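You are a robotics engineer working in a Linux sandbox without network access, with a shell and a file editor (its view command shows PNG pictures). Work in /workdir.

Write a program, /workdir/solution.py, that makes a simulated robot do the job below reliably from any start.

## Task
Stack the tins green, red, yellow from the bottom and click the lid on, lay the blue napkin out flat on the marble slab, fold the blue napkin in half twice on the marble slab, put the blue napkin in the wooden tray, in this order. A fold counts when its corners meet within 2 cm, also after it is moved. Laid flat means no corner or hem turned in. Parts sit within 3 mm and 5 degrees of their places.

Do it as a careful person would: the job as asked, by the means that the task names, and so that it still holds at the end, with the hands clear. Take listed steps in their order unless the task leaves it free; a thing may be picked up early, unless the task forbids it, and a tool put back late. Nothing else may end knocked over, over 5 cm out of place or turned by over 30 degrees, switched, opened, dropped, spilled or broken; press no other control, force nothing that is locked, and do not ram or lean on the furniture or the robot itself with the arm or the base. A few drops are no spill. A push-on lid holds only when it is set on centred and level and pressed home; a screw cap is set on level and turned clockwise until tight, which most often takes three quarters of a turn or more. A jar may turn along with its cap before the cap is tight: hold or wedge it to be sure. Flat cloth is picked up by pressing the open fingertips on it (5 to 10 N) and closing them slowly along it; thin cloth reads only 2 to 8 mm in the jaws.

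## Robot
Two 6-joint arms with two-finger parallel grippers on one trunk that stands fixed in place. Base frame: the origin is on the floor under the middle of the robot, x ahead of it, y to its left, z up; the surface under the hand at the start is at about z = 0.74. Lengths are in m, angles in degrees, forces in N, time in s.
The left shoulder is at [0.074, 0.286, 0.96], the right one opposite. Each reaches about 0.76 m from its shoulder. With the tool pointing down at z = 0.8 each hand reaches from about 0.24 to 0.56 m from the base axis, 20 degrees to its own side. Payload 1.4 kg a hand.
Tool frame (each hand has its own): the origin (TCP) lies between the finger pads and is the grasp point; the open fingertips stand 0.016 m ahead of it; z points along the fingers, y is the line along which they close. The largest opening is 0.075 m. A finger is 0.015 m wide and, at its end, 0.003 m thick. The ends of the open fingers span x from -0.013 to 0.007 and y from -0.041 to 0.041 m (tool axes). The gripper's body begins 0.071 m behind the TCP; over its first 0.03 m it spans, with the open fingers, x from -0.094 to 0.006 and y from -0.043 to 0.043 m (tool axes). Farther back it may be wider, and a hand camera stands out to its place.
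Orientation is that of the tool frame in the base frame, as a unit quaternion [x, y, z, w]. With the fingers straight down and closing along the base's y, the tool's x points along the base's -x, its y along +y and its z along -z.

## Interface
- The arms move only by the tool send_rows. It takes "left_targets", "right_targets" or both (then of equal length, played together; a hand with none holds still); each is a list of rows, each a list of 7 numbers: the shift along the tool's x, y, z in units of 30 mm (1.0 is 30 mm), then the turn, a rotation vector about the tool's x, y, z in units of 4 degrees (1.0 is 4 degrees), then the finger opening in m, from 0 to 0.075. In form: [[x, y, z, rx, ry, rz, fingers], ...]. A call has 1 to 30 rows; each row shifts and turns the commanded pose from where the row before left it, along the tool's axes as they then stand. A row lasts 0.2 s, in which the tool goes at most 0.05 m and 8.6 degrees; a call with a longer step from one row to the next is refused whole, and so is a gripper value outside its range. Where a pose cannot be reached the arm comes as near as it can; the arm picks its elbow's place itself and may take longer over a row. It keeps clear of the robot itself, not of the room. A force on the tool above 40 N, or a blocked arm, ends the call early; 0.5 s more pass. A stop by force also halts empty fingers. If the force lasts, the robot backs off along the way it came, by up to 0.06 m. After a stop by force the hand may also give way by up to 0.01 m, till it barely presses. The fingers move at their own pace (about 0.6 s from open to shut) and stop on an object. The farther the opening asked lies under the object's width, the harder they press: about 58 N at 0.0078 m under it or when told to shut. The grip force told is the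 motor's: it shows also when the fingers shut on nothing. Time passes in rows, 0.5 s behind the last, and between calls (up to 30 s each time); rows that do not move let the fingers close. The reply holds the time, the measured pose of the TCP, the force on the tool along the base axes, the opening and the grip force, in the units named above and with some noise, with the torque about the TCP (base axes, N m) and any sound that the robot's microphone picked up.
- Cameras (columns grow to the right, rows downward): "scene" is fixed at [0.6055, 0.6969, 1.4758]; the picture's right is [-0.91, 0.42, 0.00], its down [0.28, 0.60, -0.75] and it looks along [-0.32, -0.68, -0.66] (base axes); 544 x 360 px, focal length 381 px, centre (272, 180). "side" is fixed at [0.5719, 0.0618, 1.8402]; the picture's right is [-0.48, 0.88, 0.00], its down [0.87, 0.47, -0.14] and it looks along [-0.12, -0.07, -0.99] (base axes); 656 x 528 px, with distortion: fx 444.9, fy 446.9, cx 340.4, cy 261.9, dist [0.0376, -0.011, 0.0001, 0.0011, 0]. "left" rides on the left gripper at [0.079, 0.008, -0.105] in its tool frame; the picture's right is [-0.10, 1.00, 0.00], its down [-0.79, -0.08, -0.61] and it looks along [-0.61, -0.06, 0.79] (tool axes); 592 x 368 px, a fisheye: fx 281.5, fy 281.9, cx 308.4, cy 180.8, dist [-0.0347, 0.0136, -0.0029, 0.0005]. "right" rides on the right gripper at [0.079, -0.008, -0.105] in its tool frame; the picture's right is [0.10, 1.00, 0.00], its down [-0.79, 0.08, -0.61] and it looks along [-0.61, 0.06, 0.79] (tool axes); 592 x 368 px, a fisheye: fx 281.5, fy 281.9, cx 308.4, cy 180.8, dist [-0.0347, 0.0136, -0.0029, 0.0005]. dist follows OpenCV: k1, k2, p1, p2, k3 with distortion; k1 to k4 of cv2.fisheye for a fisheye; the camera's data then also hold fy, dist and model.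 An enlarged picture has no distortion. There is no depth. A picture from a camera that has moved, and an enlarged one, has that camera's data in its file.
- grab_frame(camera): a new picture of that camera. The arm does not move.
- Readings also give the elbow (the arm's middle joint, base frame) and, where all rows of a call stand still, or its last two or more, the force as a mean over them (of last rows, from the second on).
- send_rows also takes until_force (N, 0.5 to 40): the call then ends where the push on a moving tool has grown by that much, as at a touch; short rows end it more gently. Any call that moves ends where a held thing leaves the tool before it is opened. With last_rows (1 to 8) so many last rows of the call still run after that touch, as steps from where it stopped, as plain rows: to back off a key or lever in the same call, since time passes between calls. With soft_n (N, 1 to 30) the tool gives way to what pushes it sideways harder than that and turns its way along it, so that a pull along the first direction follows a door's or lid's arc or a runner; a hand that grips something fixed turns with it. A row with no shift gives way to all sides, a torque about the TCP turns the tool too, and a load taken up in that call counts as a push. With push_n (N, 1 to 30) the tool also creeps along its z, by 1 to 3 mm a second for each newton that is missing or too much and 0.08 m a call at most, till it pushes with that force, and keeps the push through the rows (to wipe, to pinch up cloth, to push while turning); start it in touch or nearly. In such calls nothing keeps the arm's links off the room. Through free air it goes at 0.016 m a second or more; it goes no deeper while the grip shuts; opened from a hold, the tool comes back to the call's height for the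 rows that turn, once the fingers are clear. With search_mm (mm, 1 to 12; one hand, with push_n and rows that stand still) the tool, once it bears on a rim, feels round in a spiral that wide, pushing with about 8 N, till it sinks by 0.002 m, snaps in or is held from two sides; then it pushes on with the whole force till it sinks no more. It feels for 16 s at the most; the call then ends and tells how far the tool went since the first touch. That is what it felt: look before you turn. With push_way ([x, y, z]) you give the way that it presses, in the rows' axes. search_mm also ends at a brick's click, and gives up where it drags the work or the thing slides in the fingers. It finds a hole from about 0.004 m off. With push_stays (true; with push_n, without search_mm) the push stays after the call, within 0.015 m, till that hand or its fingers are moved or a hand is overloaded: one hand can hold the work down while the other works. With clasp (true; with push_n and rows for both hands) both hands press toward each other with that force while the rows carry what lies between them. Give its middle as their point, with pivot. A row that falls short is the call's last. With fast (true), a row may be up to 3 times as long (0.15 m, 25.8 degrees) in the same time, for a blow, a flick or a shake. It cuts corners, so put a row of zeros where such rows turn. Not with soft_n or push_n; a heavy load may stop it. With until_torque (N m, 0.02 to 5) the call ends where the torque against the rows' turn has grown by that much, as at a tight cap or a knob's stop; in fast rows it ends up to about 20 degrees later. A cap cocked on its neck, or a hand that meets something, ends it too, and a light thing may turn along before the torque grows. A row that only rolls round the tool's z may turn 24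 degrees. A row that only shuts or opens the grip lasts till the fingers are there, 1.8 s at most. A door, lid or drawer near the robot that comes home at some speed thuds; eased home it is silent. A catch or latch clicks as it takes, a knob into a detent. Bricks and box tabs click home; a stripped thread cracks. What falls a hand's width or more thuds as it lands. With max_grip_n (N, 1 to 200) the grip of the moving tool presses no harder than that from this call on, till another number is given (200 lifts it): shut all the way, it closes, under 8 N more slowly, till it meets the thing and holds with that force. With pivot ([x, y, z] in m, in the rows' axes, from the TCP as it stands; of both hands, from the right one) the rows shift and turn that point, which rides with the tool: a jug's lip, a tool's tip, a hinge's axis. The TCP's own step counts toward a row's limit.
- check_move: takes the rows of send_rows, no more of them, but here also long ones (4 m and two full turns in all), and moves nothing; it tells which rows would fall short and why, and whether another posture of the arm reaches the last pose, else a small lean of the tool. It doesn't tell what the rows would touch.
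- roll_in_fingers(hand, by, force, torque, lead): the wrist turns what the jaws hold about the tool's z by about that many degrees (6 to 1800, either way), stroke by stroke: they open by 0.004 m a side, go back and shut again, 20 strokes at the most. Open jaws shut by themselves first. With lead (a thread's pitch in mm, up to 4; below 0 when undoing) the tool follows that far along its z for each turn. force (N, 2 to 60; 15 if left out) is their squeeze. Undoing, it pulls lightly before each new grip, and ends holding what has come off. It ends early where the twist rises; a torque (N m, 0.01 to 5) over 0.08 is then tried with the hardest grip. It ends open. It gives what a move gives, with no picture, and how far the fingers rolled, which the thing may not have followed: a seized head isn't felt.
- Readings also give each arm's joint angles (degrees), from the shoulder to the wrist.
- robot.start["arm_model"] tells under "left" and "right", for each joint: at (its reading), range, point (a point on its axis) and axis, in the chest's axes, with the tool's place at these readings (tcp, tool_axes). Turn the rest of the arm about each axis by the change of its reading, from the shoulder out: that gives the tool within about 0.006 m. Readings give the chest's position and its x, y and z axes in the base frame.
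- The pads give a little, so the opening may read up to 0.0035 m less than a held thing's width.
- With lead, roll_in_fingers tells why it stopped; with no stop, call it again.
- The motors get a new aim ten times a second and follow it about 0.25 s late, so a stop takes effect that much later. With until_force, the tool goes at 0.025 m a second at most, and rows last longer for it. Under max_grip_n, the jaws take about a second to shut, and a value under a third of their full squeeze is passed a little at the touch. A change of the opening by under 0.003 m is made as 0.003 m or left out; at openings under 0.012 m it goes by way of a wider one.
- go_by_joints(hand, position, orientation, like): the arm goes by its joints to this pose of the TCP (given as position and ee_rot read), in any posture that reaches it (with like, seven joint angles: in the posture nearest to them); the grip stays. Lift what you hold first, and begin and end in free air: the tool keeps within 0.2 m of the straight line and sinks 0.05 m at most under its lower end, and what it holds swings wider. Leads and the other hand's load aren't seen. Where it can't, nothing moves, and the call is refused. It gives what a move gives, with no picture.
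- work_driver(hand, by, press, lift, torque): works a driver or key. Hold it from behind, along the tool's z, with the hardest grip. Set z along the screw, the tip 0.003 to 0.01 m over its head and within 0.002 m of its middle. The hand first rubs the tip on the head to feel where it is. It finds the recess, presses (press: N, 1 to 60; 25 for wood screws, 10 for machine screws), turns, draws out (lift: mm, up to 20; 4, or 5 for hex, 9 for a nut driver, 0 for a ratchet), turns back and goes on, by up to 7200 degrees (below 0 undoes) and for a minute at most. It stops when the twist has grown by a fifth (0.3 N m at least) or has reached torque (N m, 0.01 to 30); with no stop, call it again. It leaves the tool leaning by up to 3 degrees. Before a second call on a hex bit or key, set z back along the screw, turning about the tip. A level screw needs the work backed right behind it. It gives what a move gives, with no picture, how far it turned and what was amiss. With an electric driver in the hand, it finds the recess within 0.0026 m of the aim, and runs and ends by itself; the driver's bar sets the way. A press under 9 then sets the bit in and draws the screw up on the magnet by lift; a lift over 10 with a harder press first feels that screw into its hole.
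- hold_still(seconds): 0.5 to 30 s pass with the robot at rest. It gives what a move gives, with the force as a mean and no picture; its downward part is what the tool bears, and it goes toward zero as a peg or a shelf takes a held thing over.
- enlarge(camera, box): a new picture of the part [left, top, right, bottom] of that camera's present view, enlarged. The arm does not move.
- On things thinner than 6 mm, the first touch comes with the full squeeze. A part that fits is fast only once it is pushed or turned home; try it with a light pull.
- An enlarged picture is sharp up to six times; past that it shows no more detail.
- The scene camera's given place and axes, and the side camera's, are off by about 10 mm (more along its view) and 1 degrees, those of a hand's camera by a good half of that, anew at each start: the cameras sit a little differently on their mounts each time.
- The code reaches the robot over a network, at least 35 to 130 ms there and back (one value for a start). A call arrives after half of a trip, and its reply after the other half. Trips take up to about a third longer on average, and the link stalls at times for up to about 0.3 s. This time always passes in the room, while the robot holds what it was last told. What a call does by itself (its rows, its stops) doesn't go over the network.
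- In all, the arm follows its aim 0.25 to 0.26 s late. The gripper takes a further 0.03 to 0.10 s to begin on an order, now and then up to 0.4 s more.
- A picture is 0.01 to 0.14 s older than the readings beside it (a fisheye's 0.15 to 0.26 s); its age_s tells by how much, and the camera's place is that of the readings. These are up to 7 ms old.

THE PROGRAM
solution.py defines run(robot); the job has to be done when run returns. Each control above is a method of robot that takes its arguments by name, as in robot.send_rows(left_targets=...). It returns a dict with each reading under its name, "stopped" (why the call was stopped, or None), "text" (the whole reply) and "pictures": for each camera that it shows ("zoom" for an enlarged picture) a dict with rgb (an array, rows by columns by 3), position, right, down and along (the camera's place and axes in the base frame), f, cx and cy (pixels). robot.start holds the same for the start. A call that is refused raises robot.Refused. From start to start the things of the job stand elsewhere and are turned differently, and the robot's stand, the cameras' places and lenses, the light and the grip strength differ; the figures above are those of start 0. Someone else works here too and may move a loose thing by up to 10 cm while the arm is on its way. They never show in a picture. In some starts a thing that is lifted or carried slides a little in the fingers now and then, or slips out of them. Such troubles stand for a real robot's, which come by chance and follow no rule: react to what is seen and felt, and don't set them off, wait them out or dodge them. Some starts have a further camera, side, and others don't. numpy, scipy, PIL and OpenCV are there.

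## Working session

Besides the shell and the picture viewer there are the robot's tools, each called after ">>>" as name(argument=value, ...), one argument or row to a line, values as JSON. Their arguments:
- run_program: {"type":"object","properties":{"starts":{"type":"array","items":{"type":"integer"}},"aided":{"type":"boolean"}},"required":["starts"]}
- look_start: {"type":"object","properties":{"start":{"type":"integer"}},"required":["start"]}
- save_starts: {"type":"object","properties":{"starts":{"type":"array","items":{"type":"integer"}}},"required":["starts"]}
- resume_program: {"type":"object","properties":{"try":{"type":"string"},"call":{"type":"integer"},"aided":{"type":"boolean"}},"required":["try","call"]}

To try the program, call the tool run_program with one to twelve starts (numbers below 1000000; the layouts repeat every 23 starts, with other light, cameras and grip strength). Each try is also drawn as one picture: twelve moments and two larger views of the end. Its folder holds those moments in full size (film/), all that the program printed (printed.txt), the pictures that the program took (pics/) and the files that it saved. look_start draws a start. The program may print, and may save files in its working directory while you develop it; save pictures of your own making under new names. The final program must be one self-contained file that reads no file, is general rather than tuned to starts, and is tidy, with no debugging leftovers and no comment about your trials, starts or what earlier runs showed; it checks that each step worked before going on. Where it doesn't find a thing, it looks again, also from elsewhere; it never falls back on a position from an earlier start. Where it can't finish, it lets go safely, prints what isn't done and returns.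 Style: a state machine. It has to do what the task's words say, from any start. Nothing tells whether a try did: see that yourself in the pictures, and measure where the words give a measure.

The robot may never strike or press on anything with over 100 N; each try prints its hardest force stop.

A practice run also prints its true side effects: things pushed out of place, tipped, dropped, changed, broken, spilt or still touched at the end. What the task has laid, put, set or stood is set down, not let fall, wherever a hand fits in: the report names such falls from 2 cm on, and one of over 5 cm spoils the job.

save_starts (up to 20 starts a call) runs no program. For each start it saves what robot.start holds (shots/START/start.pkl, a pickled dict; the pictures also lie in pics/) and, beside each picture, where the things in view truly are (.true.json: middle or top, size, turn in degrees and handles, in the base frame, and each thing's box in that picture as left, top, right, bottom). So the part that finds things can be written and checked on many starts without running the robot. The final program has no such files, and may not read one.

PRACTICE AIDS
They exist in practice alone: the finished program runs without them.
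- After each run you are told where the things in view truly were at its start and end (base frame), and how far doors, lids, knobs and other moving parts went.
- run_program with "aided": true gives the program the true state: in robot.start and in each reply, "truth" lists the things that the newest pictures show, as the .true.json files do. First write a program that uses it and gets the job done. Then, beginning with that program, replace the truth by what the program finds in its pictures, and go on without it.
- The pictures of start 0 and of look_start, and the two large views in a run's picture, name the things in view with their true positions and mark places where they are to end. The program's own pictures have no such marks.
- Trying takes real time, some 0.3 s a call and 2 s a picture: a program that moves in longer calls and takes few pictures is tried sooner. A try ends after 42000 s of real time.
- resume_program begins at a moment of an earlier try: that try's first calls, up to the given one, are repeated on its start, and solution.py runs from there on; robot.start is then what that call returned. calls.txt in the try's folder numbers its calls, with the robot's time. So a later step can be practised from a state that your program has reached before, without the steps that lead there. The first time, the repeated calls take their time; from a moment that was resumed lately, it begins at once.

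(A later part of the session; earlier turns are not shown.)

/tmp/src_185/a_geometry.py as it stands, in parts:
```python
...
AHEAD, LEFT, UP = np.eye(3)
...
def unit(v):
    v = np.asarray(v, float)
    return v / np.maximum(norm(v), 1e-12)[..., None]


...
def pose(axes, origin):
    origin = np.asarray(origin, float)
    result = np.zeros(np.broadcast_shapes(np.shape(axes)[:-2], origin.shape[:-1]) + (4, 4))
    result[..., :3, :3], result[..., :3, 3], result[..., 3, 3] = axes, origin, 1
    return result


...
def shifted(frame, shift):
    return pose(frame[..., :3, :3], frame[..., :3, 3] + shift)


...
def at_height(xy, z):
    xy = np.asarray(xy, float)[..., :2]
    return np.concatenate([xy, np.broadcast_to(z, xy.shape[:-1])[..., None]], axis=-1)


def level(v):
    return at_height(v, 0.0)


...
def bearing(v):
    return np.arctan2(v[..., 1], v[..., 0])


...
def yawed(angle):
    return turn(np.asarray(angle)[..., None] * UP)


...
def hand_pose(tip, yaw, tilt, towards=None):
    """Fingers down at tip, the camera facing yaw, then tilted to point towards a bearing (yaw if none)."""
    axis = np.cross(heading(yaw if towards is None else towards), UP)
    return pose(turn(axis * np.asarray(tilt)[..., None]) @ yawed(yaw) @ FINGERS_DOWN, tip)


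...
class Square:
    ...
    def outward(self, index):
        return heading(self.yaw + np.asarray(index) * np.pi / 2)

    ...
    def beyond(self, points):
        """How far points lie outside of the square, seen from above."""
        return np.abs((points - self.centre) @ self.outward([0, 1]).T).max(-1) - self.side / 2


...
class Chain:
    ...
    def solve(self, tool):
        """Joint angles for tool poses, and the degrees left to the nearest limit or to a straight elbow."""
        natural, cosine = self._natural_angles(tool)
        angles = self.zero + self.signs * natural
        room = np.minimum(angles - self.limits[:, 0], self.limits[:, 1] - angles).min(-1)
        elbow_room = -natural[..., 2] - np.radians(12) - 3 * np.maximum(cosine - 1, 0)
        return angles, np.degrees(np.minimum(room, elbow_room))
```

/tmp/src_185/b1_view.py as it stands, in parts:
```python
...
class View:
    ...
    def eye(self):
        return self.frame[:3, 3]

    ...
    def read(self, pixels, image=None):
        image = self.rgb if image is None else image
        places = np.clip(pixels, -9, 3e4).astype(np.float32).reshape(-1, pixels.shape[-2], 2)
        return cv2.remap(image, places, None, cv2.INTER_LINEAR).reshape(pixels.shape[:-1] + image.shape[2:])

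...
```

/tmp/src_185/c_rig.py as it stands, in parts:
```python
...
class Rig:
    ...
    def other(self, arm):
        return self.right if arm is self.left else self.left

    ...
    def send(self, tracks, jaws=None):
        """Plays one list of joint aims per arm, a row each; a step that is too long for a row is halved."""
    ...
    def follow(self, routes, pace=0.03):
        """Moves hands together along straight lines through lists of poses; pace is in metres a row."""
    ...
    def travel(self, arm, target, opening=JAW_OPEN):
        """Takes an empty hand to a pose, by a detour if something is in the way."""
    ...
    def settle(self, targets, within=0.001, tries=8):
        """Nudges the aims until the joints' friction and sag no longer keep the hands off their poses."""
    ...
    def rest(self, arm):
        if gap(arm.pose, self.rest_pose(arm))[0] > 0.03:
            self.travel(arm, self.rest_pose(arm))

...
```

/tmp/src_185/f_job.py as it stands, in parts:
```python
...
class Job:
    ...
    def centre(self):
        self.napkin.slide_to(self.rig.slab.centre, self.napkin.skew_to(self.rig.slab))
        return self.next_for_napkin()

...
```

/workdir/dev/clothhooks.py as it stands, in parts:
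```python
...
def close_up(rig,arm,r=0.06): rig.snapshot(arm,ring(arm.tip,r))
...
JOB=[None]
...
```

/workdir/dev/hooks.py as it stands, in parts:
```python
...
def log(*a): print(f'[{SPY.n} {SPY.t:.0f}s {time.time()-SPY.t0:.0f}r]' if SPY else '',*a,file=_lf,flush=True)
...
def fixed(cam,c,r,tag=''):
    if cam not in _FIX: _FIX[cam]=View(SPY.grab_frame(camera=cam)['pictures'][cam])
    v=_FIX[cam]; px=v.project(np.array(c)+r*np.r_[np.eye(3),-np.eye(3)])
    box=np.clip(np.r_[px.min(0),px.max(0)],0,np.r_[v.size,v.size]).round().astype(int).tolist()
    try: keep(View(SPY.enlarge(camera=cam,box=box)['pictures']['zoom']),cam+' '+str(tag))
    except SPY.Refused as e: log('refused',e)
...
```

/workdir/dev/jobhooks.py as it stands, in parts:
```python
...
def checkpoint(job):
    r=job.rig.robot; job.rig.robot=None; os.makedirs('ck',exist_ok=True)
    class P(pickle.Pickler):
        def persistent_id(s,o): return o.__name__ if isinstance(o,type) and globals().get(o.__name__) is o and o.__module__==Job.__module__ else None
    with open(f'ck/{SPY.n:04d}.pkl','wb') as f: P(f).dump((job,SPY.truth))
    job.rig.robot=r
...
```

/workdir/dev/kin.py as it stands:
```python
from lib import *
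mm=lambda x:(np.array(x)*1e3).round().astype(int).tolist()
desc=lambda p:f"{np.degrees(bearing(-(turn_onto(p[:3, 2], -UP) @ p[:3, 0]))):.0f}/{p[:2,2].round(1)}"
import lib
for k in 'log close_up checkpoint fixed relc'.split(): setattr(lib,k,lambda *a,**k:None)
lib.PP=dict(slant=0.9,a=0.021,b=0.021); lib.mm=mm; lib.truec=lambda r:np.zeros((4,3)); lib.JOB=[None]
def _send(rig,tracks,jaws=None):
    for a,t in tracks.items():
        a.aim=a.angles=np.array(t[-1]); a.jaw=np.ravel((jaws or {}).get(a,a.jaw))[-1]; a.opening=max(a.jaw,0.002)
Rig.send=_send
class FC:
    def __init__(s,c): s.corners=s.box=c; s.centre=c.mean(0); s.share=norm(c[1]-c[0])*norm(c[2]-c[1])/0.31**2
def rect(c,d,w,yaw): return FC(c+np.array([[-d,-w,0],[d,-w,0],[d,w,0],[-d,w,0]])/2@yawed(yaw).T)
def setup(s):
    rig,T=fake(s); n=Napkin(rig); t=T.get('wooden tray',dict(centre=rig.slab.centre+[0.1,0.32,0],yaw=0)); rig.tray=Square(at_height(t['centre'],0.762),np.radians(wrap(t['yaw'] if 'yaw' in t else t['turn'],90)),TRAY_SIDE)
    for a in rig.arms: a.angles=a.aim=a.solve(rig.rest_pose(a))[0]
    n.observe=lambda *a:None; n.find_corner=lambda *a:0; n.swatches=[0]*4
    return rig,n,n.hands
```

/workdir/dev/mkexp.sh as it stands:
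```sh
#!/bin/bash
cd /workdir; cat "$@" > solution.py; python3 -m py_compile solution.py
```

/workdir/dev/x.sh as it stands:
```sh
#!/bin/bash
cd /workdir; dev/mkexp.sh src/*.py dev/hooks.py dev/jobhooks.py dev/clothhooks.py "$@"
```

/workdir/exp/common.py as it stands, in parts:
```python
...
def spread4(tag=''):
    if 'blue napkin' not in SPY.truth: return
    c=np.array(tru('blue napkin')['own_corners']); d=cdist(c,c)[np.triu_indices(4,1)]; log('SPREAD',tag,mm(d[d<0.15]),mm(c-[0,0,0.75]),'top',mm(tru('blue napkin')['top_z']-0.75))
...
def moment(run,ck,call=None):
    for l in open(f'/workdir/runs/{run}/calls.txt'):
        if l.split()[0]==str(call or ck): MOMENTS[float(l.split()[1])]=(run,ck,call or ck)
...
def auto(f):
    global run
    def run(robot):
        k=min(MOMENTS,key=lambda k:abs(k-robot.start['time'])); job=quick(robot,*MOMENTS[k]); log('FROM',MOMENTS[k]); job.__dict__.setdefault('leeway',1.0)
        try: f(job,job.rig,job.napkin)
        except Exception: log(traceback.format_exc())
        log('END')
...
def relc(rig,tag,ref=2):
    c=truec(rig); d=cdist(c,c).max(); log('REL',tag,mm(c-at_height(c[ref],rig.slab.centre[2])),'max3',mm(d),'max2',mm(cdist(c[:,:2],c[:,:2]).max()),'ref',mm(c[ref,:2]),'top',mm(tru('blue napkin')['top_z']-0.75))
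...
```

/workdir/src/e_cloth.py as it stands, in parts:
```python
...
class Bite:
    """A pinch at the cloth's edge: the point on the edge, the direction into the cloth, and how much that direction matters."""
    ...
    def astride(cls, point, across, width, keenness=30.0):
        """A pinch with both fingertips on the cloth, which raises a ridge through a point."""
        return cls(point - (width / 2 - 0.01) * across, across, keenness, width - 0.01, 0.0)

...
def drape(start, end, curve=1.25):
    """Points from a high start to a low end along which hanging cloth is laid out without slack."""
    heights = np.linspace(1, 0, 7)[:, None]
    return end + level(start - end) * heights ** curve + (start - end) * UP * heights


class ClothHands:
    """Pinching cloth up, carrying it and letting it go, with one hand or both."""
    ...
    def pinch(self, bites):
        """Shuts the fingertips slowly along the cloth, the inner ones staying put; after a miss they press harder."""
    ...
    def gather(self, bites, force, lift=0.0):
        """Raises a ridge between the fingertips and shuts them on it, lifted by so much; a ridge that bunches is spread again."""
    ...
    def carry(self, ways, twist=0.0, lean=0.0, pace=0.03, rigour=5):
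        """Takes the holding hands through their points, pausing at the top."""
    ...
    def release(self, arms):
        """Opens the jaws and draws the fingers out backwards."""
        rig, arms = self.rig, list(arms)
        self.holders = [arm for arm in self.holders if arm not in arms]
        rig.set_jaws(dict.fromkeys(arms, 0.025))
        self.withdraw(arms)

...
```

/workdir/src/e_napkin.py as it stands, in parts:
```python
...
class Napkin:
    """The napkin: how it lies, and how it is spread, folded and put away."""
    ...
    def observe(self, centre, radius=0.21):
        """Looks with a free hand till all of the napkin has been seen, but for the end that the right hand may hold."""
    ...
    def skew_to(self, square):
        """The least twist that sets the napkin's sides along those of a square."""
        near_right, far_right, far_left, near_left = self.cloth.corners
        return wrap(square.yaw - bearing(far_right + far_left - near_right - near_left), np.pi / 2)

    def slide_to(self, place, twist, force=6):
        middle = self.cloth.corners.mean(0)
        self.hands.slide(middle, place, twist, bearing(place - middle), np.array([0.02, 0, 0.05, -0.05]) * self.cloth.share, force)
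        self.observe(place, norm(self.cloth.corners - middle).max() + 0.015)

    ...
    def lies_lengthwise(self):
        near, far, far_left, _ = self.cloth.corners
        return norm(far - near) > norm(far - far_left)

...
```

```bash
cd /workdir && for r in 157 158 160 161 170; do d=$(ls -d runs/${r}_*); echo "== $d"; awk '/^_wrap\(Napkin,.put_away.,lambda n,r:n.find_corner/{f=1;next} f' $d/solution.py | grep -v '^moment' | cut -c1-260 | head -24; done
```

```text
== runs/157_start15
def stroke(h,arm,a,b,z,press=0):
    rig=h.rig; way=unit(level(b-a))
    yaws,tilts=combinations(bearing(way)+np.radians([-90,90]),np.radians([-10,0,10]))
    ends=hand_pose(at_height(np.array([a,b]),rig.slab.centre[2]+z)[:,None],yaws,tilts)
    c=rig.strain(arm,ends,0.01).sum(0)+tilts**2+0.1*np.abs(arm.solve(ends[0])[0]-arm.angles).max(1); s,e=ends[:,c.argmin()]
    rig.travel(arm,shifted(s,0.035*UP),0.014); rig.go(arm,s,0.015); rig.settle({arm:s},0.0015,2); rig.go(arm,e,0.012); log('NOTE stroke z',mm(arm.tip[2]-rig.slab.centre[2]))
    rig.go(arm,shifted(e,0.04*UP),0.02)
def f(job,rig,n):
    r=runno(); h=n.hands; c=n.cloth.corners; mid=c.mean(0); arm=rig.left
    share,lean={156:(0.3,0.7),157:(0.5,0.7)}.get(r)
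    for a in rig.arms: rig.rest(a)
    start,end=(1-share)*c[2]+share*c[3],(1-share)*c[1]+share*c[0]; on=unit(end-start); d=0.03
    bite=Bite(start,on,20.0,d,np.radians(5)); h.pinch({arm:bite})
    h.carry({arm:end+np.array([[-0.255,0.04],[-0.21,0.1],[-0.155,0.14]])@[on,UP]},0,0,0.025,100); fixed('scene',mid+0.05*UP,0.13,'hang'); relc(rig,'hang')
    end=end+level(truec(rig)[2:].mean(0)-c[1])*[0,1,0]
    h.carry({arm:end+np.array([[-0.1,0.095],[-0.06,0.055],[-d-0.003,0.012]])@[on,UP]},0,lean,0.02,100); fixed('scene',mid-0.05*LEFT,0.11,'down'); relc(rig,'down')
    o=np.array([0.016,0.032,0.048,0.048,0.04,0.03,0.02]); ahead=arm.pose[:3,1]*np.sign(arm.pose[:3,1]@on)
    if lean: 
        h.holders=[]; rig.set_jaws({arm:0.014}); rig.go(arm,shifted(arm.pose,0.045*on+0.003*UP),0.01); rig.go(arm,shifted(arm.pose,0.04*UP))
    def shot(t): fixed('scene',mid-0.08*LEFT,0.1,t); relc(rig,t)
    shot('released')
    L=legs_of(c)
    for i in (0,1):
        k=c[i]+level(end-(1-share)*c[1]-share*c[0])
== runs/158_start15
def f(job,rig,n):
    r=runno(); h=n.hands; c=n.cloth.corners; mid=c.mean(0); arm=rig.left
    share,lean0,lean={158:(0.41,0,0.7),159:(0.6,0,0.7),160:(0.41,0.8,0.2),161:(0.52,0,0)}.get(r)
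    for a in rig.arms: rig.rest(a)
    start,end=(1-share)*c[2]+share*c[3],(1-share)*c[1]+share*c[0]; on=unit(end-start); d=0.03
    bite=Bite(start,on,20.0,d,np.radians(5)); h.pinch({arm:bite})
    h.carry({arm:end+np.array([[-0.255,0.04],[-0.21,0.1],[-0.155,0.14]])@[on,UP]},0,lean0,0.025,100); fixed('scene',mid+0.05*UP,0.13,'hang')
    h.carry({arm:end+np.array([[-0.1,0.095],[-0.06,0.055],[-d-0.003,0.012]])@[on,UP]},0,lean,0.02,100); fixed('scene',mid-0.07*LEFT,0.12,'down'); relc(rig,'down')
    p=arm.pose
    h.holders=[]; rig.set_jaws({arm:0.014}); rig.follow({arm:[shifted(p,0.045*on+0.003*UP),shifted(p,0.045*on+0.04*UP)]},0.012)
    def shot(t): fixed('scene',mid-0.08*LEFT,0.12,t); relc(rig,t)
    shot('released')
    ac=unit(c[1]-c[0])
    for s in (-1,1):
        rig.follow({arm:pose(p[:3,:3],end+np.array([[-0.03,0,0.05],[-0.03,0,0.011],[-0.02,0.08*s,0.011],[-0.02,0.08*s,0.05]])@[on,ac,UP])},0.016)
    rig.rest(arm); shot('end')
auto(f)
== runs/160_start15
def f(job,rig,n):
    r=runno(); h=n.hands; c=n.cloth.corners; mid=c.mean(0); arm=rig.left
    share,lean0,lean={158:(0.41,0,0.7),159:(0.6,0,0.7),160:(0.41,0.8,0.2),161:(0.52,0,0)}.get(r)
    for a in rig.arms: rig.rest(a)
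    start,end=(1-share)*c[2]+share*c[3],(1-share)*c[1]+share*c[0]; on=unit(end-start); d=0.03
    bite=Bite(start,on,20.0,d,np.radians(5)); h.pinch({arm:bite})
    h.carry({arm:end+np.array([[-0.255,0.04],[-0.21,0.1],[-0.155,0.14]])@[on,UP]},0,lean0,0.025,100); fixed('scene',mid+0.05*UP,0.13,'hang')
    h.carry({arm:end+np.array([[-0.1,0.095],[-0.06,0.055],[-d-0.003,0.012]])@[on,UP]},0,lean,0.02,100); fixed('scene',mid-0.07*LEFT,0.12,'down'); relc(rig,'down')
    p=arm.pose
    h.holders=[]; rig.set_jaws({arm:0.014}); rig.follow({arm:[shifted(p,0.045*on+0.003*UP),shifted(p,0.045*on+0.04*UP)]},0.012)
    def shot(t): fixed('scene',mid-0.08*LEFT,0.12,t); relc(rig,t)
    shot('released')
    ac=unit(c[1]-c[0])
    for s in (-1,1):
        rig.follow({arm:pose(p[:3,:3],end+np.array([[-0.03,0,0.05],[-0.03,0,0.011],[-0.02,0.08*s,0.011],[-0.02,0.08*s,0.05]])@[on,ac,UP])},0.016)
    rig.rest(arm); shot('end')
auto(f)
== runs/161_start15
def f(job,rig,n):
    r=runno(); h=n.hands; c=n.cloth.corners; mid=c.mean(0); arm=rig.left
    share,lean0,lean={158:(0.41,0,0.7),159:(0.6,0,0.7),160:(0.41,0.8,0.2),161:(0.52,0,0)}.get(r)
    for a in rig.arms: rig.rest(a)
    start,end=(1-share)*c[2]+share*c[3],(1-share)*c[1]+share*c[0]; on=unit(end-start); d=0.03
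    bite=Bite(start,on,20.0,d,np.radians(5)); h.pinch({arm:bite})
    h.carry({arm:end+np.array([[-0.255,0.04],[-0.21,0.1],[-0.155,0.14]])@[on,UP]},0,lean0,0.025,100); fixed('scene',mid+0.05*UP,0.13,'hang')
    h.carry({arm:end+np.array([[-0.1,0.095],[-0.06,0.055],[-d-0.003,0.012]])@[on,UP]},0,lean,0.02,100); fixed('scene',mid-0.07*LEFT,0.12,'down'); relc(rig,'down')
    p=arm.pose
    h.holders=[]; rig.set_jaws({arm:0.014}); rig.follow({arm:[shifted(p,0.045*on+0.003*UP),shifted(p,0.045*on+0.04*UP)]},0.012)
    def shot(t): fixed('scene',mid-0.08*LEFT,0.12,t); relc(rig,t)
    shot('released')
    ac=unit(c[1]-c[0])
    for s in (-1,1):
        rig.follow({arm:pose(p[:3,:3],end+np.array([[-0.03,0,0.05],[-0.03,0,0.011],[-0.02,0.08*s,0.011],[-0.02,0.08*s,0.05]])@[on,ac,UP])},0.016)
    rig.rest(arm); shot('end')
auto(f)
== runs/170_start15
def yaw_of(p): return bearing(-(turn_onto(p[:3,2],-UP)@p[:3,0]))
def two_bites(K,E,k,e,on):
    hem=unit(e-k)
    away=lambda w:(lambda poses,yaws:3*np.maximum(0.35-poses[:,:3,2]@w,0))
    return {K:Bite(k+0.022*hem,on,5.0,0.03,np.radians(5),away(hem)),E:Bite(e+0.02*on,unit(-hem+0.4*on),1.5,0.022,np.radians(6),lambda poses,yaws:3*(0.8+poses[:,2,2])**2*10+3*np.maximum(poses[:,:3,2]@hem,0))}
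def two_route(h,starts,ends,pts,rigour):
    wishes={a:pose(blend(starts[a],ends[a],np.linspace(0,1,len(pts[a])+1)[1:])[:,:3,:3],pts[a]) for a in starts}; plans=[]
    for order in itertools.permutations(wishes):
        routes,total,balls={},0.0,NO_ARM
        for arm in order:
            routes[arm],cost=h.nearest_route(arm,starts[arm],wishes[arm],balls,rigour)
            total,balls=total+cost,arm.balls(arm.solve(routes[arm])[0],0.025)[:,None]
        plans.append((routes,total))
    return plans[0] if np.isfinite(plans[0][1]) else plans[1]
ARCH=np.array([[0.07,0.035],[0.2,0.08],[0.35,0.115],[0.5,0.13],[0.65,0.11],[0.8,0.07],[0.92,0.035],[1,0.012]])
def two_plan(h,K,E,starts,bites,gk,ge,on):
    hem=unit(ge-gk); z=h.rig.slab.centre[2]
    goal={K:gk+0.022*hem-0.03*on,E:ge-0.028*on-0.02*hem}; pts={}
    for a in(K,E): p=starts[a][:3,3]; pts[a]=at_height(p+ARCH[:,:1]*(goal[a]-p),z+ARCH[:,1])
    i=bites[E].inward; back=i-2*(i@on)*on
    ends={K:hand_pose(goal[K],yaw_of(starts[K]),0.75,bearing(-on+0.5*hem)),E:hand_pose(goal[E],yaw_of(starts[E])+YE*wrap(bearing(-back)-bearing(i)),0.7,bearing(-hem-0.5*on))}
    return two_route(h,{K:starts[K],E:starts[E]},ends,pts,1)
YE=0.7
def _ground(self,centre,reach):
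```

```bash
cd /workdir/dev && cat v.py vv.py | cut -c1-200; python3 v.py 170 0 999 4 330
```

```text
#!/usr/bin/env python3
# v.py run lo hi [cols size tagfilter]
from lib import *
a=sys.argv[1:]
os.system("rm -f /workdir/view/v.png"); vs=views(a[0],int(a[1]),int(a[2])); cols=int(a[3]) if len(a)>3 else 4; sz=int(a[4]) if len(a)>4 else 400
if len(a)>5: vs=[d for d in vs if any(t in d['tag'] for t in a[5].split(','))]
vs=list({d['n']:d for d in vs}.values()); print(len(vs)); save('v',montage([label(u8(d['v'].rgb),f"{d['n']} {d['tag']}") for d in vs],cols,sz,sz))
#!/usr/bin/env python3
# vv.py runs(comma) slice cols size [tags]
from lib import *
a=sys.argv[1:]; os.system("rm -f /workdir/view/v.png"); ims=[]
for r in sorted(sum([glob.glob(f'/workdir/runs/{x}')+glob.glob(f'/workdir/runs/{x}_*') for x in a[0].split(',')],[])):
    r=os.path.basename(r); fs=sorted(glob.glob(rundir(r)+'/v/*.pkl'))[-int(os.environ.get('LAST',60)):]
    vs=[d for d in map(lv,fs) if len(a)<5 or any(t in d['tag'] for t in a[4].split(','))]
    ims+=[label(cv2.resize(u8(d['v'].rgb),None,fx=int(a[3])/max(d['v'].size),fy=int(a[3])/max(d['v'].size),interpolation=cv2.INTER_AREA),f"{r.replace('_start','/')} {d['n']} {d['tag']}") for d in eval
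print(len(ims)); save('v',montage(ims,int(a[2]),int(a[3]),max(i.shape[0] for i in ims)))
5
```

```bash
cd /workdir && cp -r src /tmp/src_186 && cat > exp/mid.py <<'EOF'
def scoop(self, arm, edge, inward, depth=0.022):
    rig, gape = self.rig, 0.03
    under = hand_pose(at_height(edge + depth * inward, rig.table), bearing(inward) - np.pi / 2, np.radians(62), bearing(inward)) @ pose(np.eye(3), gape / 2 * LEFT)
    ready = shifted(under, 0.003 * UP - 0.04 * inward)
    rig.rest(rig.other(arm))
    rig.travel(arm, shifted(ready, 0.05 * UP), gape)
    rig.follow({arm: [shifted(ready, 0.01 * UP), ready]}, 0.015)
    rig.settle({arm: ready}, 0.0012, 3)
    rig.follow({arm: [shifted(ready, -0.009 * UP), shifted(under, -0.006 * UP)]}, 0.006)
    log('NOTE under', mm(rig.slab.beyond(edge)), mm(arm.tip - under[:3, 3]), arm.force, arm.solve(np.array([ready,under]))[1]); close_up(rig, arm)
    self.holders.append(arm)
    rig.send({arm: [arm.solve(shifted(under, 0.006 * UP))[0]] * 5}, {arm: gape * np.array([1, 1, 0.7, 0.4, 0])})
    log('NOTE in hand', arm.opening, mm(arm.tip - edge)); close_up(rig, arm)
ClothHands.scoop=scoop
def slide_out(self):
    slab, corners, turns = self.rig.slab, self.cloth.corners, int(not self.lies_lengthwise())
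    twist = slab.yaw - bearing(corners[turns + 1] - corners[turns])
    goal = slab.centre + np.array([np.clip(0.41 - slab.centre[0], -0.06, 0.03), slab.side / 2 + 0.026]) @ slab.outward([0, 3])
    self.slide_to(goal - yawed(twist) @ level(corners[turns:turns+2].mean(0) - corners.mean(0)), twist)
Napkin.slide_out=slide_out
def take(n,kind):
    rig,h=n.rig,n.hands; c=at_height(n.cloth.corners,rig.slab.centre[2]); hem,crease=c[:2].mean(0),c[2:].mean(0); across=unit(crease-hem); on=np.cross(across,UP)
    if not h.holders: h.scoop(rig.right,hem,across); checkpoint(JOB[0])
    if kind=='ridge': h.gather({rig.left:Bite.astride(crease-0.012*across,on,0.042)},7)
    elif kind=='edge': h.pinch({rig.left:Bite(crease,-across,20.0,0.021,np.radians(3))})
    return across,on
def lay(n,across,on,way,lean,drag=0.03,low=0.016):
    rig,h=n.rig,n.hands; arms=list(h.holders); mid=np.mean([a.tip for a in arms],0); sides={a:level(a.tip-mid) for a in arms}
    place=rig.slab.centre+[np.clip(0.41-rig.slab.centre[0],-0.08,0.08),-0.04,0]; end=place+0.075*way+low*UP
    top=at_height(end-(0.15+drag)*way,place[2]+0.165)
    rise=np.array([at_height(0.6*mid+0.4*top,top[2]-0.01),top]); descent=drape(top-0.02*UP,end,1.1)
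    h.carry({a:[a.tip+0.05*UP,*rise+s] for a,s in sides.items()}); fixed('scene',top-0.08*UP,0.13,'hang'); relc(rig,'hang'); checkpoint(JOB[0])
    log('NOTE route',*[desc(a.pose) for a in arms])
    h.carry({a:descent+s for a,s in sides.items()},0.0,lean); fixed('scene',place,0.12,'down'); relc(rig,'down')
    log('NOTE route',*[desc(a.pose) for a in arms])
    h.release(sides)
    for a in arms: rig.rest(a)
    fixed('scene',place,0.12,'end'); relc(rig,'end')
EOF
cat > dev/t_mid.py <<'EOF'
from kin import *
lib.desc=desc; lib.log=lambda *a:print('   ',*a,flush=True)
exec(open('/workdir/exp/mid.py').read(),lib.__dict__)
for s in map(int,sys.argv[1:]):
    rig,n,h=setup(s); sl=rig.slab.centre; n.cloth=rect(n.lane,0.155,0.31,0)
    def st(p,t,f=6):
        print(s,sl[:2],p[:2]); n.cloth=rect(p,0.31,0.155,t+np.pi/2)
    n.slide_to=st; n.slide_out()
    try: a,on=lib.take(n,'ridge'); lib.lay(n,a,on,-on,0.6)
    except Setback as e: print('   FAIL',e)
EOF
cd dev && python3 t_mid.py 15 0 1 9 17 16 4 7 2>&1 | cut -c1-150
```

```text
15 [0.41 0.29] [0.41   0.1565]
    NOTE under 26 [0, 0, -6] [ 0.4  0.3 -0.1] [36.3293 39.3385]
    NOTE in hand 0.002 [0, 29, 9]
    NOTE route -11/[0.2 0.9] -90/[ 0.2 -0. ]
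    NOTE route 26/[0.  0.9] -90/[ 0.3 -0. ]
0 [ 0.46 -0.06] [ 0.41   -0.1935]
    NOTE under 26 [0, 0, -6] [ 0.  -0.9  0. ] [17.9309 28.9896]
    NOTE in hand 0.002 [0, 29, 9]
    NOTE route -4/[0.1 0.9] -85/[ 0.2 -0.4]
    NOTE route 38/[-0.1  0.8] -87/[ 0.5 -0.3]
1 [ 0.41 -0.01] [ 0.41   -0.1435]
    NOTE under 26 [0, 0, -6] [ 0.  -0.8  1.3] [28.4198 26.5803]
    NOTE in hand 0.002 [0, 29, 9]
    NOTE route 3/[0.  0.9] -91/[ 0.2 -0.3]
    NOTE route 39/[-0.1  0.8] -85/[ 0.5 -0.1]
9 [ 0.36 -0.06] [ 0.39   -0.1935]
    NOTE under 26 [0, 0, -6] [ 0.4 -1.  -0.3] [20.9001 29.3232]
    NOTE in hand 0.002 [0, 29, 9]
    NOTE route -4/[0.1 0.9] -93/[ 0.4 -0.2]
    NOTE route 38/[-0.1  0.8] -92/[ 0.5 -0.1]
17 [ 0.51 -0.11] [ 0.45   -0.2435]
    NOTE under 26 [0, 0, -6] [-0.3  0.3  0.3] [-5.8952  7.8116]
    NOTE in hand 0.002 [0, 29, 9]
    NOTE route -11/[0.2 0.9] -85/[ 0.2 -0.6]
    NOTE route 26/[0.  0.9] -85/[ 0.3 -0.6]
16 [ 0.51 -0.01] [ 0.45   -0.1435]
    NOTE under 26 [0, 0, -6] [-0.3 -0.6 -0.5] [25.8165 26.4081]
    NOTE in hand 0.002 [0, 29, 9]
    NOTE route -4/[0.1 0.9] -92/[ 0.1 -0.4]
    NOTE route 31/[-0.   0.8] -93/[ 0.3 -0.3]
4 [0.36 0.14] [0.39   0.0065]
    NOTE under 26 [0, 0, -6] [-0.1  0.3  0.5] [26.8386 28.9376]
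    NOTE in hand 0.002 [0, 29, 9]
    NOTE route -4/[0.1 0.9] -90/[0.2 0. ]
    NOTE route 31/[-0.   0.8] -81/[0.5 0.2]
7 [0.46 0.29] [0.41   0.1565]
    NOTE under 26 [0, 0, -6] [-0.3 -0.2 -0.5] [36.3277 39.3388]
    NOTE in hand 0.002 [0, 29, 9]
    NOTE route -11/[0.2 0.9] -90/[ 0.2 -0. ]
    NOTE route 26/[0.  0.9] -90/[ 0.3 -0. ]
```

```bash
cd /workdir && cat > exp/k.py <<'EOF'
moment('140_start15',329)
def f(job,rig,n):
    JOB[0]=job; n.observe(n.cloth.centre,0.2); spread4('start'); n.slide_out(); spread4('slid'); checkpoint(job); log('CK')
    a,on=take(n,'ridge'); checkpoint(job); log('CK'); lay(n,a,on,-on,0.6)
auto(f)
EOF
dev/x.sh exp/common.py exp/mid.py exp/k.py
```

```text
(no output)
```

>>> resume_program(
  try="140_start15",
  call=329,
  aided=true,
)

```text
start 15: the program ran to its end; ended at 551 s after 49 calls; force stops 0; side effects: none; picture: runs/186_start15/film.png
truly, at the start (base frame, m): green tiffin tin middle [0.295, 0.54, 0.763], turned -90.0 degrees; red tiffin tin middle [0.307, 0.056, 0.763], turned -113.0 degrees; yellow tiffin tin middle [0.277, 0.66, 0.763], turned 119.0 degrees; tiffin lid middle [0.272, -0.083, 0.754], turned 131.0 degrees; blue napkin middle [0.556, 0.024, 0.76], its own corners [[0.559, 0.053, 0.741], [0.631, -0.002, 0.742], [0.59, 0.061, 0.778], [0.464, 0.024, 0.741]], 21% lying open; marble slab top [0.41, 0.29, 0.75], turned -90.0 degrees; lunch tray top [0.468, 0.6, 0.745], turned -89.0 degrees; wooden tray middle [0.468, 0.6, 0.751], turned -89.0 degrees
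truly, at the end (base frame, m): green tiffin tin middle [0.295, 0.54, 0.763], turned -90.0 degrees; red tiffin tin middle [0.295, 0.541, 0.803], turned -43.0 degrees; yellow tiffin tin middle [0.295, 0.542, 0.843], turned 121.0 degrees; tiffin lid middle [0.295, 0.542, 0.874], turned -148.0 degrees; blue napkin middle [0.402, 0.264, 0.76], its own corners [[0.444, 0.218, 0.751], [0.485, 0.189, 0.751], [0.423, 0.175, 0.751], [0.42, 0.219, 0.751]], 25% lying open; marble slab top [0.41, 0.29, 0.75], turned -90.0 degrees; lunch tray top [0.468, 0.6, 0.745], turned -89.0 degrees; wooden tray middle [0.468, 0.6, 0.751], turned -89.0 degrees
```

```bash
cd /workdir/dev && cut -c1-220 ../runs/186*/log.txt; python3 v.py 186 0 999 4 330
```

```text
12:30:35
[329 457s 0r] FROM ('140_start15', 329, 329)
[335 471s 12r]   seen f 2 share 0.52 hem [0.324] open 0.49
[335 471s 12r] SPREAD start [6, 6] [[465, 444, 1], [470, 440, 1], [460, 132, 3], [454, 134, 2]] top 14
[347 493s 88r]   seen slide_to 1 share 0.49 hem [0.152] open 0.49
[347 493s 88r] SPREAD slid [7, 5] [[575, 101, 0], [572, 95, -1], [263, 75, -9], [264, 80, -8]] top 13
[347 493s 88r] CK
[354 508s 104r] NOTE under 17 [11, -6, 3] [-5.4 -7.2  3.8] [31.6439 34.3876]
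[357 511s 120r] NOTE in hand 0.0088 [6, 18, 3]
[367 530s 248r]   shut [3.5]
[367 530s 248r]   drawn [('left', 3.5, [1, -1, 2], 'yaw -85 z [ 0.01  0.   -1.  ]')]
[367 530s 248r] CK
[370 534s 275r] REL hang [[-2, 53, 1], [44, 8, 45], [0, 0, 30], [-14, 46, 1]] max3 82 max2 69 ref [487, 170] top 179
[370 534s 275r] NOTE route yaw -6 z [ 0.22  0.85 -0.48] yaw -92 z [ 0.01  0.12 -0.99]
[373 539s 309r] REL down [[21, 43, 1], [61, 15, 1], [0, 0, 1], [-3, 44, 1]] max3 70 max2 70 ref [424, 177] top 41
[373 539s 309r] NOTE route yaw 29 z [ 0.05  0.87 -0.5 ] yaw -92 z [ 0.16  0.2  -0.97]
[373 539s 309r]   release at [8.8, 1.8]
[378 551s 334r] REL end [[21, 43, 1], [62, 14, 1], [0, 0, 1], [-3, 44, 1]] max3 72 max2 72 ref [424, 177] top 37
[378 551s 334r] END
8
```

View /workdir/view/v.png

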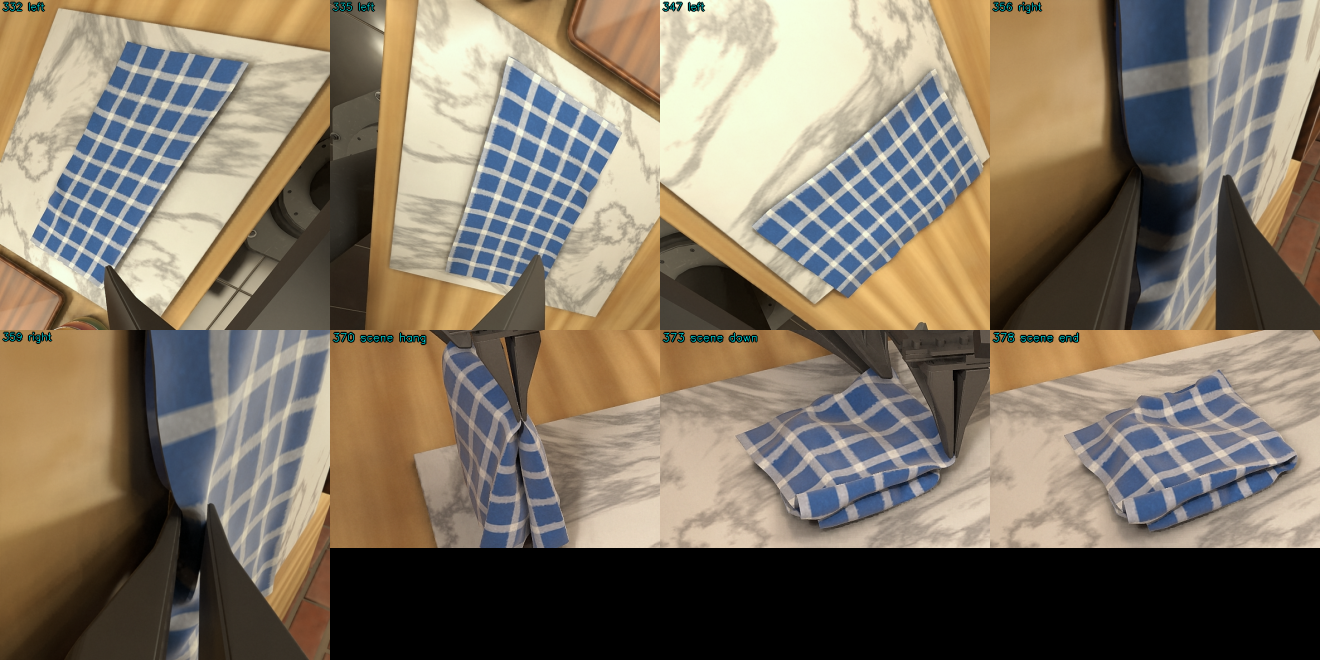

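```bash
cd /workdir/dev && python3 v.py 186 356 371 3 560
```

```text
3
```

View /workdir/view/v.png

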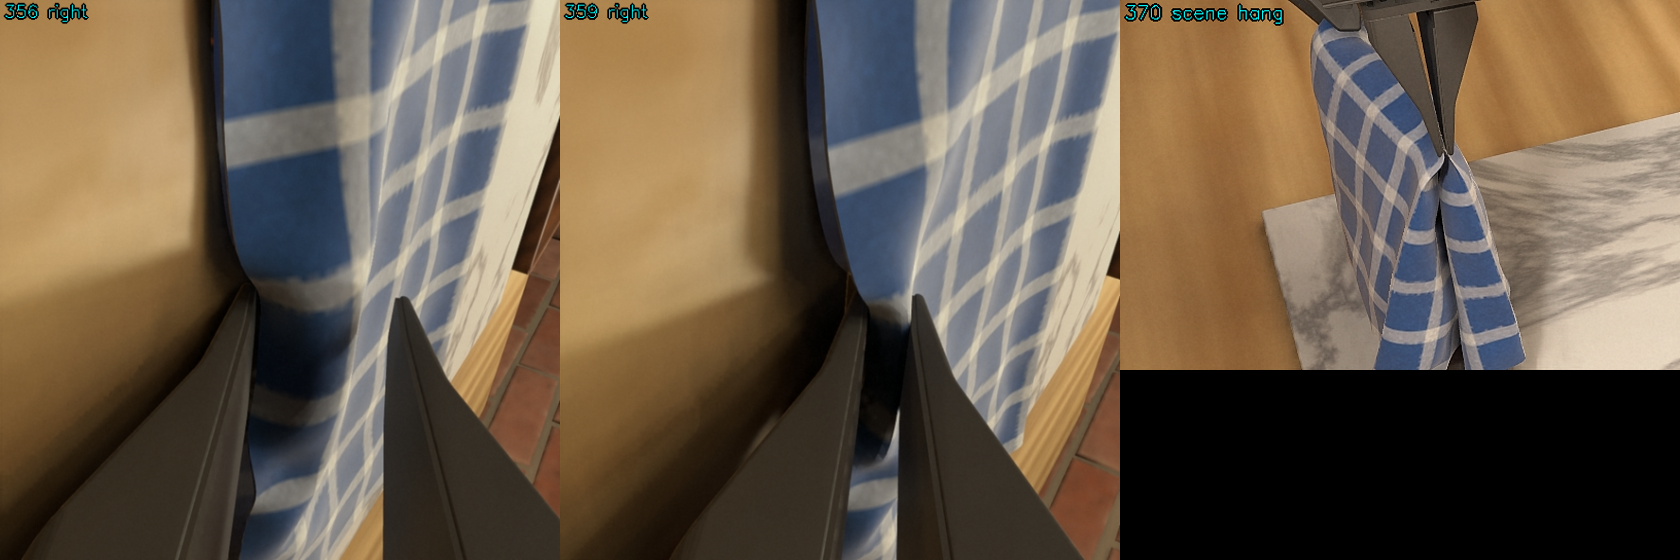

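```bash
cd /workdir && for r in 163 165 169 172 177; do d=$(ls -d runs/${r}_*); echo "== $d"; tac $d/solution.py | awk '{print} /^def f\(job/{exit}' | tac | cut -c1-230 | head -9; done; cd dev; python3 vv.py 163,165,166,167,169,172,177 : 8 200 scene
```

```text
== runs/163_start15
def f(job,rig,n):
    r=runno(); h=n.hands; c=n.cloth.corners; sl=rig.slab.centre; L,R=rig.arms
    p=np.array([0.37,sl[1]-0.05,sl[2]])
    h.slide(c.mean(0),p,0,-np.pi/2,[0.03]); n.observe(p,0.2); checkpoint(job); log('NOTE ck',SPY.n); relc(rig,'slid',1); c=n.cloth.corners; log('NOTE',mm(c),mm(rig.slab.beyond(c)))
    G=legs_of(c); rig.rest(L)
    scoop(h,R,c[1]+0.018*G[1][0],G[1][1])
    b=Bite(c[0]+0.034*G[0][1],unit([1,0.3]@G[0]),5.0,0.022,np.radians(6)); h.pinch({L:b}); close_up(rig,L,0.08)
    def shot(t,y=0,z=0): fixed('scene',c.mean(0)+[0,y,z],0.15,t); relc(rig,t)
    off={R:np.array([0.018,0.018]),L:(L.tip-c[0])@np.linalg.pinv(G[0])}
== runs/165_start15
def f(job,rig,n):
    r=runno(); h=n.hands; c=n.cloth.corners; sl=rig.slab.centre; E,K=rig.arms
    p=sl+[0.0,-0.06,0]; h.slide(c.mean(0),p,2.8-1.5*np.pi,0.0,[0]); n.observe(p,0.2); checkpoint(job); log('NOTE ck',SPY.n); relc(rig,'turned'); c=n.cloth.corners; log('NOTE',mm(c))
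    on=unit(c[0]+c[3]-c[1]-c[2]); hem=unit(c[3]-c[0])
    bites=two_bites(K,E,c[1],c[2],on); h.pinch(bites)
    R,cost=two_plan(h,K,E,{a:a.pose for a in bites},bites,c[0],c[3],on); log('NOTE',cost,[desc(R[a][-1]) for a in R])
    def shot(t): fixed('scene',c[0]+0.05*hem-0.05*on,0.11,t); relc(rig,t)
    rig.follow(R,0.02); shot('down')
    for a in bites: close_up(rig,a,0.08)
== runs/169_start15
def f(job,rig,n):
    r=runno(); h=n.hands; c=n.cloth.corners; sl=rig.slab.centre; L,R=rig.arms
    G=legs_of(c); rig.rest(L); mid=c[:2].mean(0)
    if r==168: scoop(h,R,mid,G[1][1])
    elif r==169:
        scoop(h,R,c[1]+0.02*G[1][0],G[1][1]); h.pinch({L:Bite(c[0]+0.034*G[0][1],unit([1,0.3]@G[0]),5.0,0.022,np.radians(6))})
    else: h.pinch({R:Bite(mid,G[1][1],20.0,0.03,np.radians(5))})
    e=np.array([0.37,sl[1]-0.165,sl[2]]); arms=list(h.holders)
    side={a:level(a.tip-mid-0.02*LEFT) for a in arms}; log('NOTE',[mm(s) for s in side.values()])
== runs/172_start15
def f(job,rig,n):
    r=runno(); h=n.hands; c=n.cloth.corners; sl=rig.slab.centre; L,R=rig.arms
    W,F={171:(0.05,10),172:(0.062,10),173:(0.042,12)}[r]
    mid=c.mean(0); on=unit(c[1]+c[2]-c[0]-c[3]); ac=np.cross(UP,on); log('NOTE',mm(c),mm(truec(rig)))
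    sides={L:0.06*ac,R:-0.06*ac}
    def shot(t,p,rr=0.12): fixed('scene',p,rr,t); relc(rig,t,2); log('NOTE',[(desc(a.pose)) for a in rig.arms])
    h.gather({a:Bite.astride(mid+sd,on,W) for a,sd in sides.items()},F); shot('pinched',mid)
    top=mid+0.14*on+0.16*UP
    rise=np.array([at_height(0.6*mid+0.4*top,top[2]-0.01),top]); descent=drape(top-0.02*UP,mid-0.11*on+0.015*UP,1.1)
== runs/177_start15
def f(job,rig,n):
    r=runno(); h=n.hands; c=n.cloth.corners; sl=rig.slab.centre; L,R=rig.arms
    G=legs_of(c); rig.rest(L); mid=c[:2].mean(0)
    scoop(h,R,c[1]+0.026*G[1][0],G[1][1])
    for d in(3,1.5,4.5):
        try: h.pinch({L:Bite(c[0]+0.034*G[0][1],unit([1,0.3]@G[0]),5.0,0.023,np.radians(d))}); break
        except Setback: pass
    close_up(rig,L); assert len(h.holders)==2
    e=np.array([0.37,sl[1]-0.165,sl[2]]); arms=list(h.holders)
30
```

View /workdir/view/v.png

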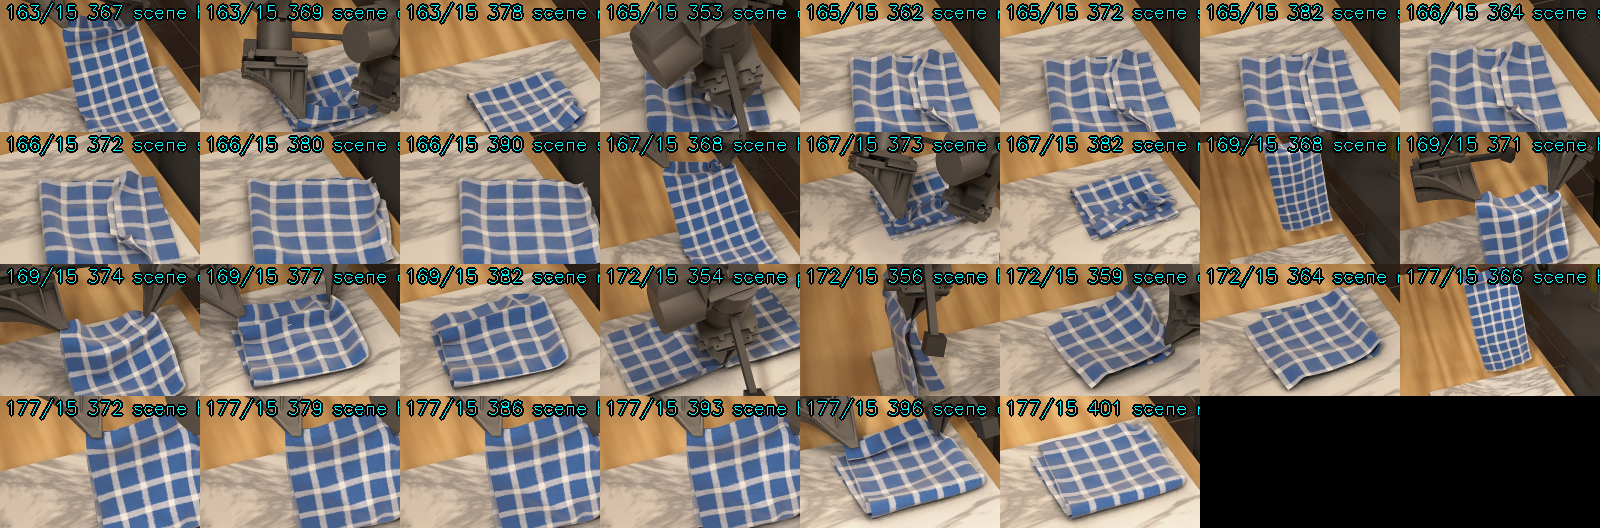

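```bash
cd /workdir && cat >> exp/mid.py <<'EOF'
def take2(n,dh=0.028,dc=0.021,diph=5,dipc=3,off=0.0):
    rig,h=n.rig,n.hands; c=at_height(n.cloth.corners,rig.slab.centre[2]); hem,crease=c[:2].mean(0),c[2:].mean(0); across=unit(crease-hem); on=np.cross(across,UP)
    h.pinch({rig.right:Bite(hem+off*on,across,20.0,dh,np.radians(diph)),rig.left:Bite(crease+off*on,-across,20.0,dc,np.radians(dipc))})
    for a in rig.arms: close_up(rig,a,0.07)
    return across,on
EOF
cat > exp/k.py <<'EOF'
moment('186_start15',347)
def f(job,rig,n):
    JOB[0]=job; n.slide_to(rig.slab.centre,n.skew_to(rig.slab)); spread4('slid'); checkpoint(job); log('CK')
    a,on=take2(n); checkpoint(job); log('CK'); lay(n,a,on,-on,0.6)
auto(f)
EOF
dev/x.sh exp/common.py exp/mid.py exp/k.py
```

```text
(no output)
```

>>> resume_program(
  try="186_start15",
  call=347,
  aided=true,
)

```text
start 15: the program ran to its end; ended at 564 s after 40 calls; force stops 0; side effects: none; picture: runs/187_start15/film.png
truly, at the start (base frame, m): green tiffin tin middle [0.295, 0.54, 0.763], turned -90.0 degrees; red tiffin tin middle [0.307, 0.056, 0.763], turned -113.0 degrees; yellow tiffin tin middle [0.277, 0.66, 0.763], turned 119.0 degrees; tiffin lid middle [0.272, -0.083, 0.754], turned 131.0 degrees; blue napkin middle [0.556, 0.024, 0.76], its own corners [[0.559, 0.053, 0.741], [0.631, -0.002, 0.742], [0.59, 0.061, 0.778], [0.464, 0.024, 0.741]], 21% lying open; marble slab top [0.41, 0.29, 0.75], turned -90.0 degrees; lunch tray top [0.468, 0.6, 0.745], turned -89.0 degrees; wooden tray middle [0.468, 0.6, 0.751], turned -89.0 degrees
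truly, at the end (base frame, m): green tiffin tin middle [0.295, 0.54, 0.763], turned -90.0 degrees; red tiffin tin middle [0.295, 0.541, 0.803], turned -43.0 degrees; yellow tiffin tin middle [0.295, 0.542, 0.843], turned 121.0 degrees; tiffin lid middle [0.295, 0.542, 0.874], turned -148.0 degrees; blue napkin middle [0.401, 0.281, 0.76], its own corners [[0.523, 0.274, 0.751], [0.493, 0.189, 0.751], [0.42, 0.178, 0.751], [0.386, 0.305, 0.752]], 31% lying open; marble slab top [0.41, 0.29, 0.75], turned -90.0 degrees; lunch tray top [0.468, 0.6, 0.745], turned -89.0 degrees; wooden tray middle [0.468, 0.6, 0.751], turned -89.0 degrees
```

```bash
cd /workdir/dev && cut -c1-220 ../runs/187*/log.txt; python3 v.py 187 0 999 3 440
```

```text
12:39:12
[347 493s 0r] FROM ('186_start15', 347, 347)
[362 522s 56r]   seen slide_to 2 share 0.53 hem [0.162] open 0.49
[362 522s 56r] SPREAD slid [7, 5] [[566, 214, 1], [563, 208, 1], [258, 204, 3], [260, 209, 2]] top 12
[362 522s 56r] CK
[372 542s 108r]   drawn [('right', 1.8, [0, 20, 5], 'yaw 7 z [ 0.65  0.17 -0.74]'), ('left', 2.1, [1, -17, 2], 'yaw 1 z [-0.01 -0.06 -1.  ]')]
[376 544s 123r] CK
[379 548s 146r] REL hang [[122, 110, 1], [65, 34, 37], [0, 0, 49], [-27, 140, 3]] max3 171 max2 164 ref [462, 170] top 176
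[379 548s 146r] NOTE route yaw 0 z [ 0.72  0.32 -0.62] yaw 1 z [ 0.26 -0.05 -0.96]
[382 553s 169r] REL down [[101, 97, 1], [69, 10, 1], [0, 0, 1], [-35, 127, 2]] max3 157 max2 157 ref [422, 180] top 43
[382 553s 169r] NOTE route yaw 28 z [ 0.5   0.49 -0.72] yaw -1 z [ 0.37 -0.05 -0.93]
[382 553s 169r]   release at [1.8, 2.1]
[387 564s 184r] REL end [[103, 96, 1], [73, 11, 1], [0, 0, 1], [-34, 127, 2]] max3 158 max2 158 ref [421, 180] top 46
[387 564s 184r] END
7
```

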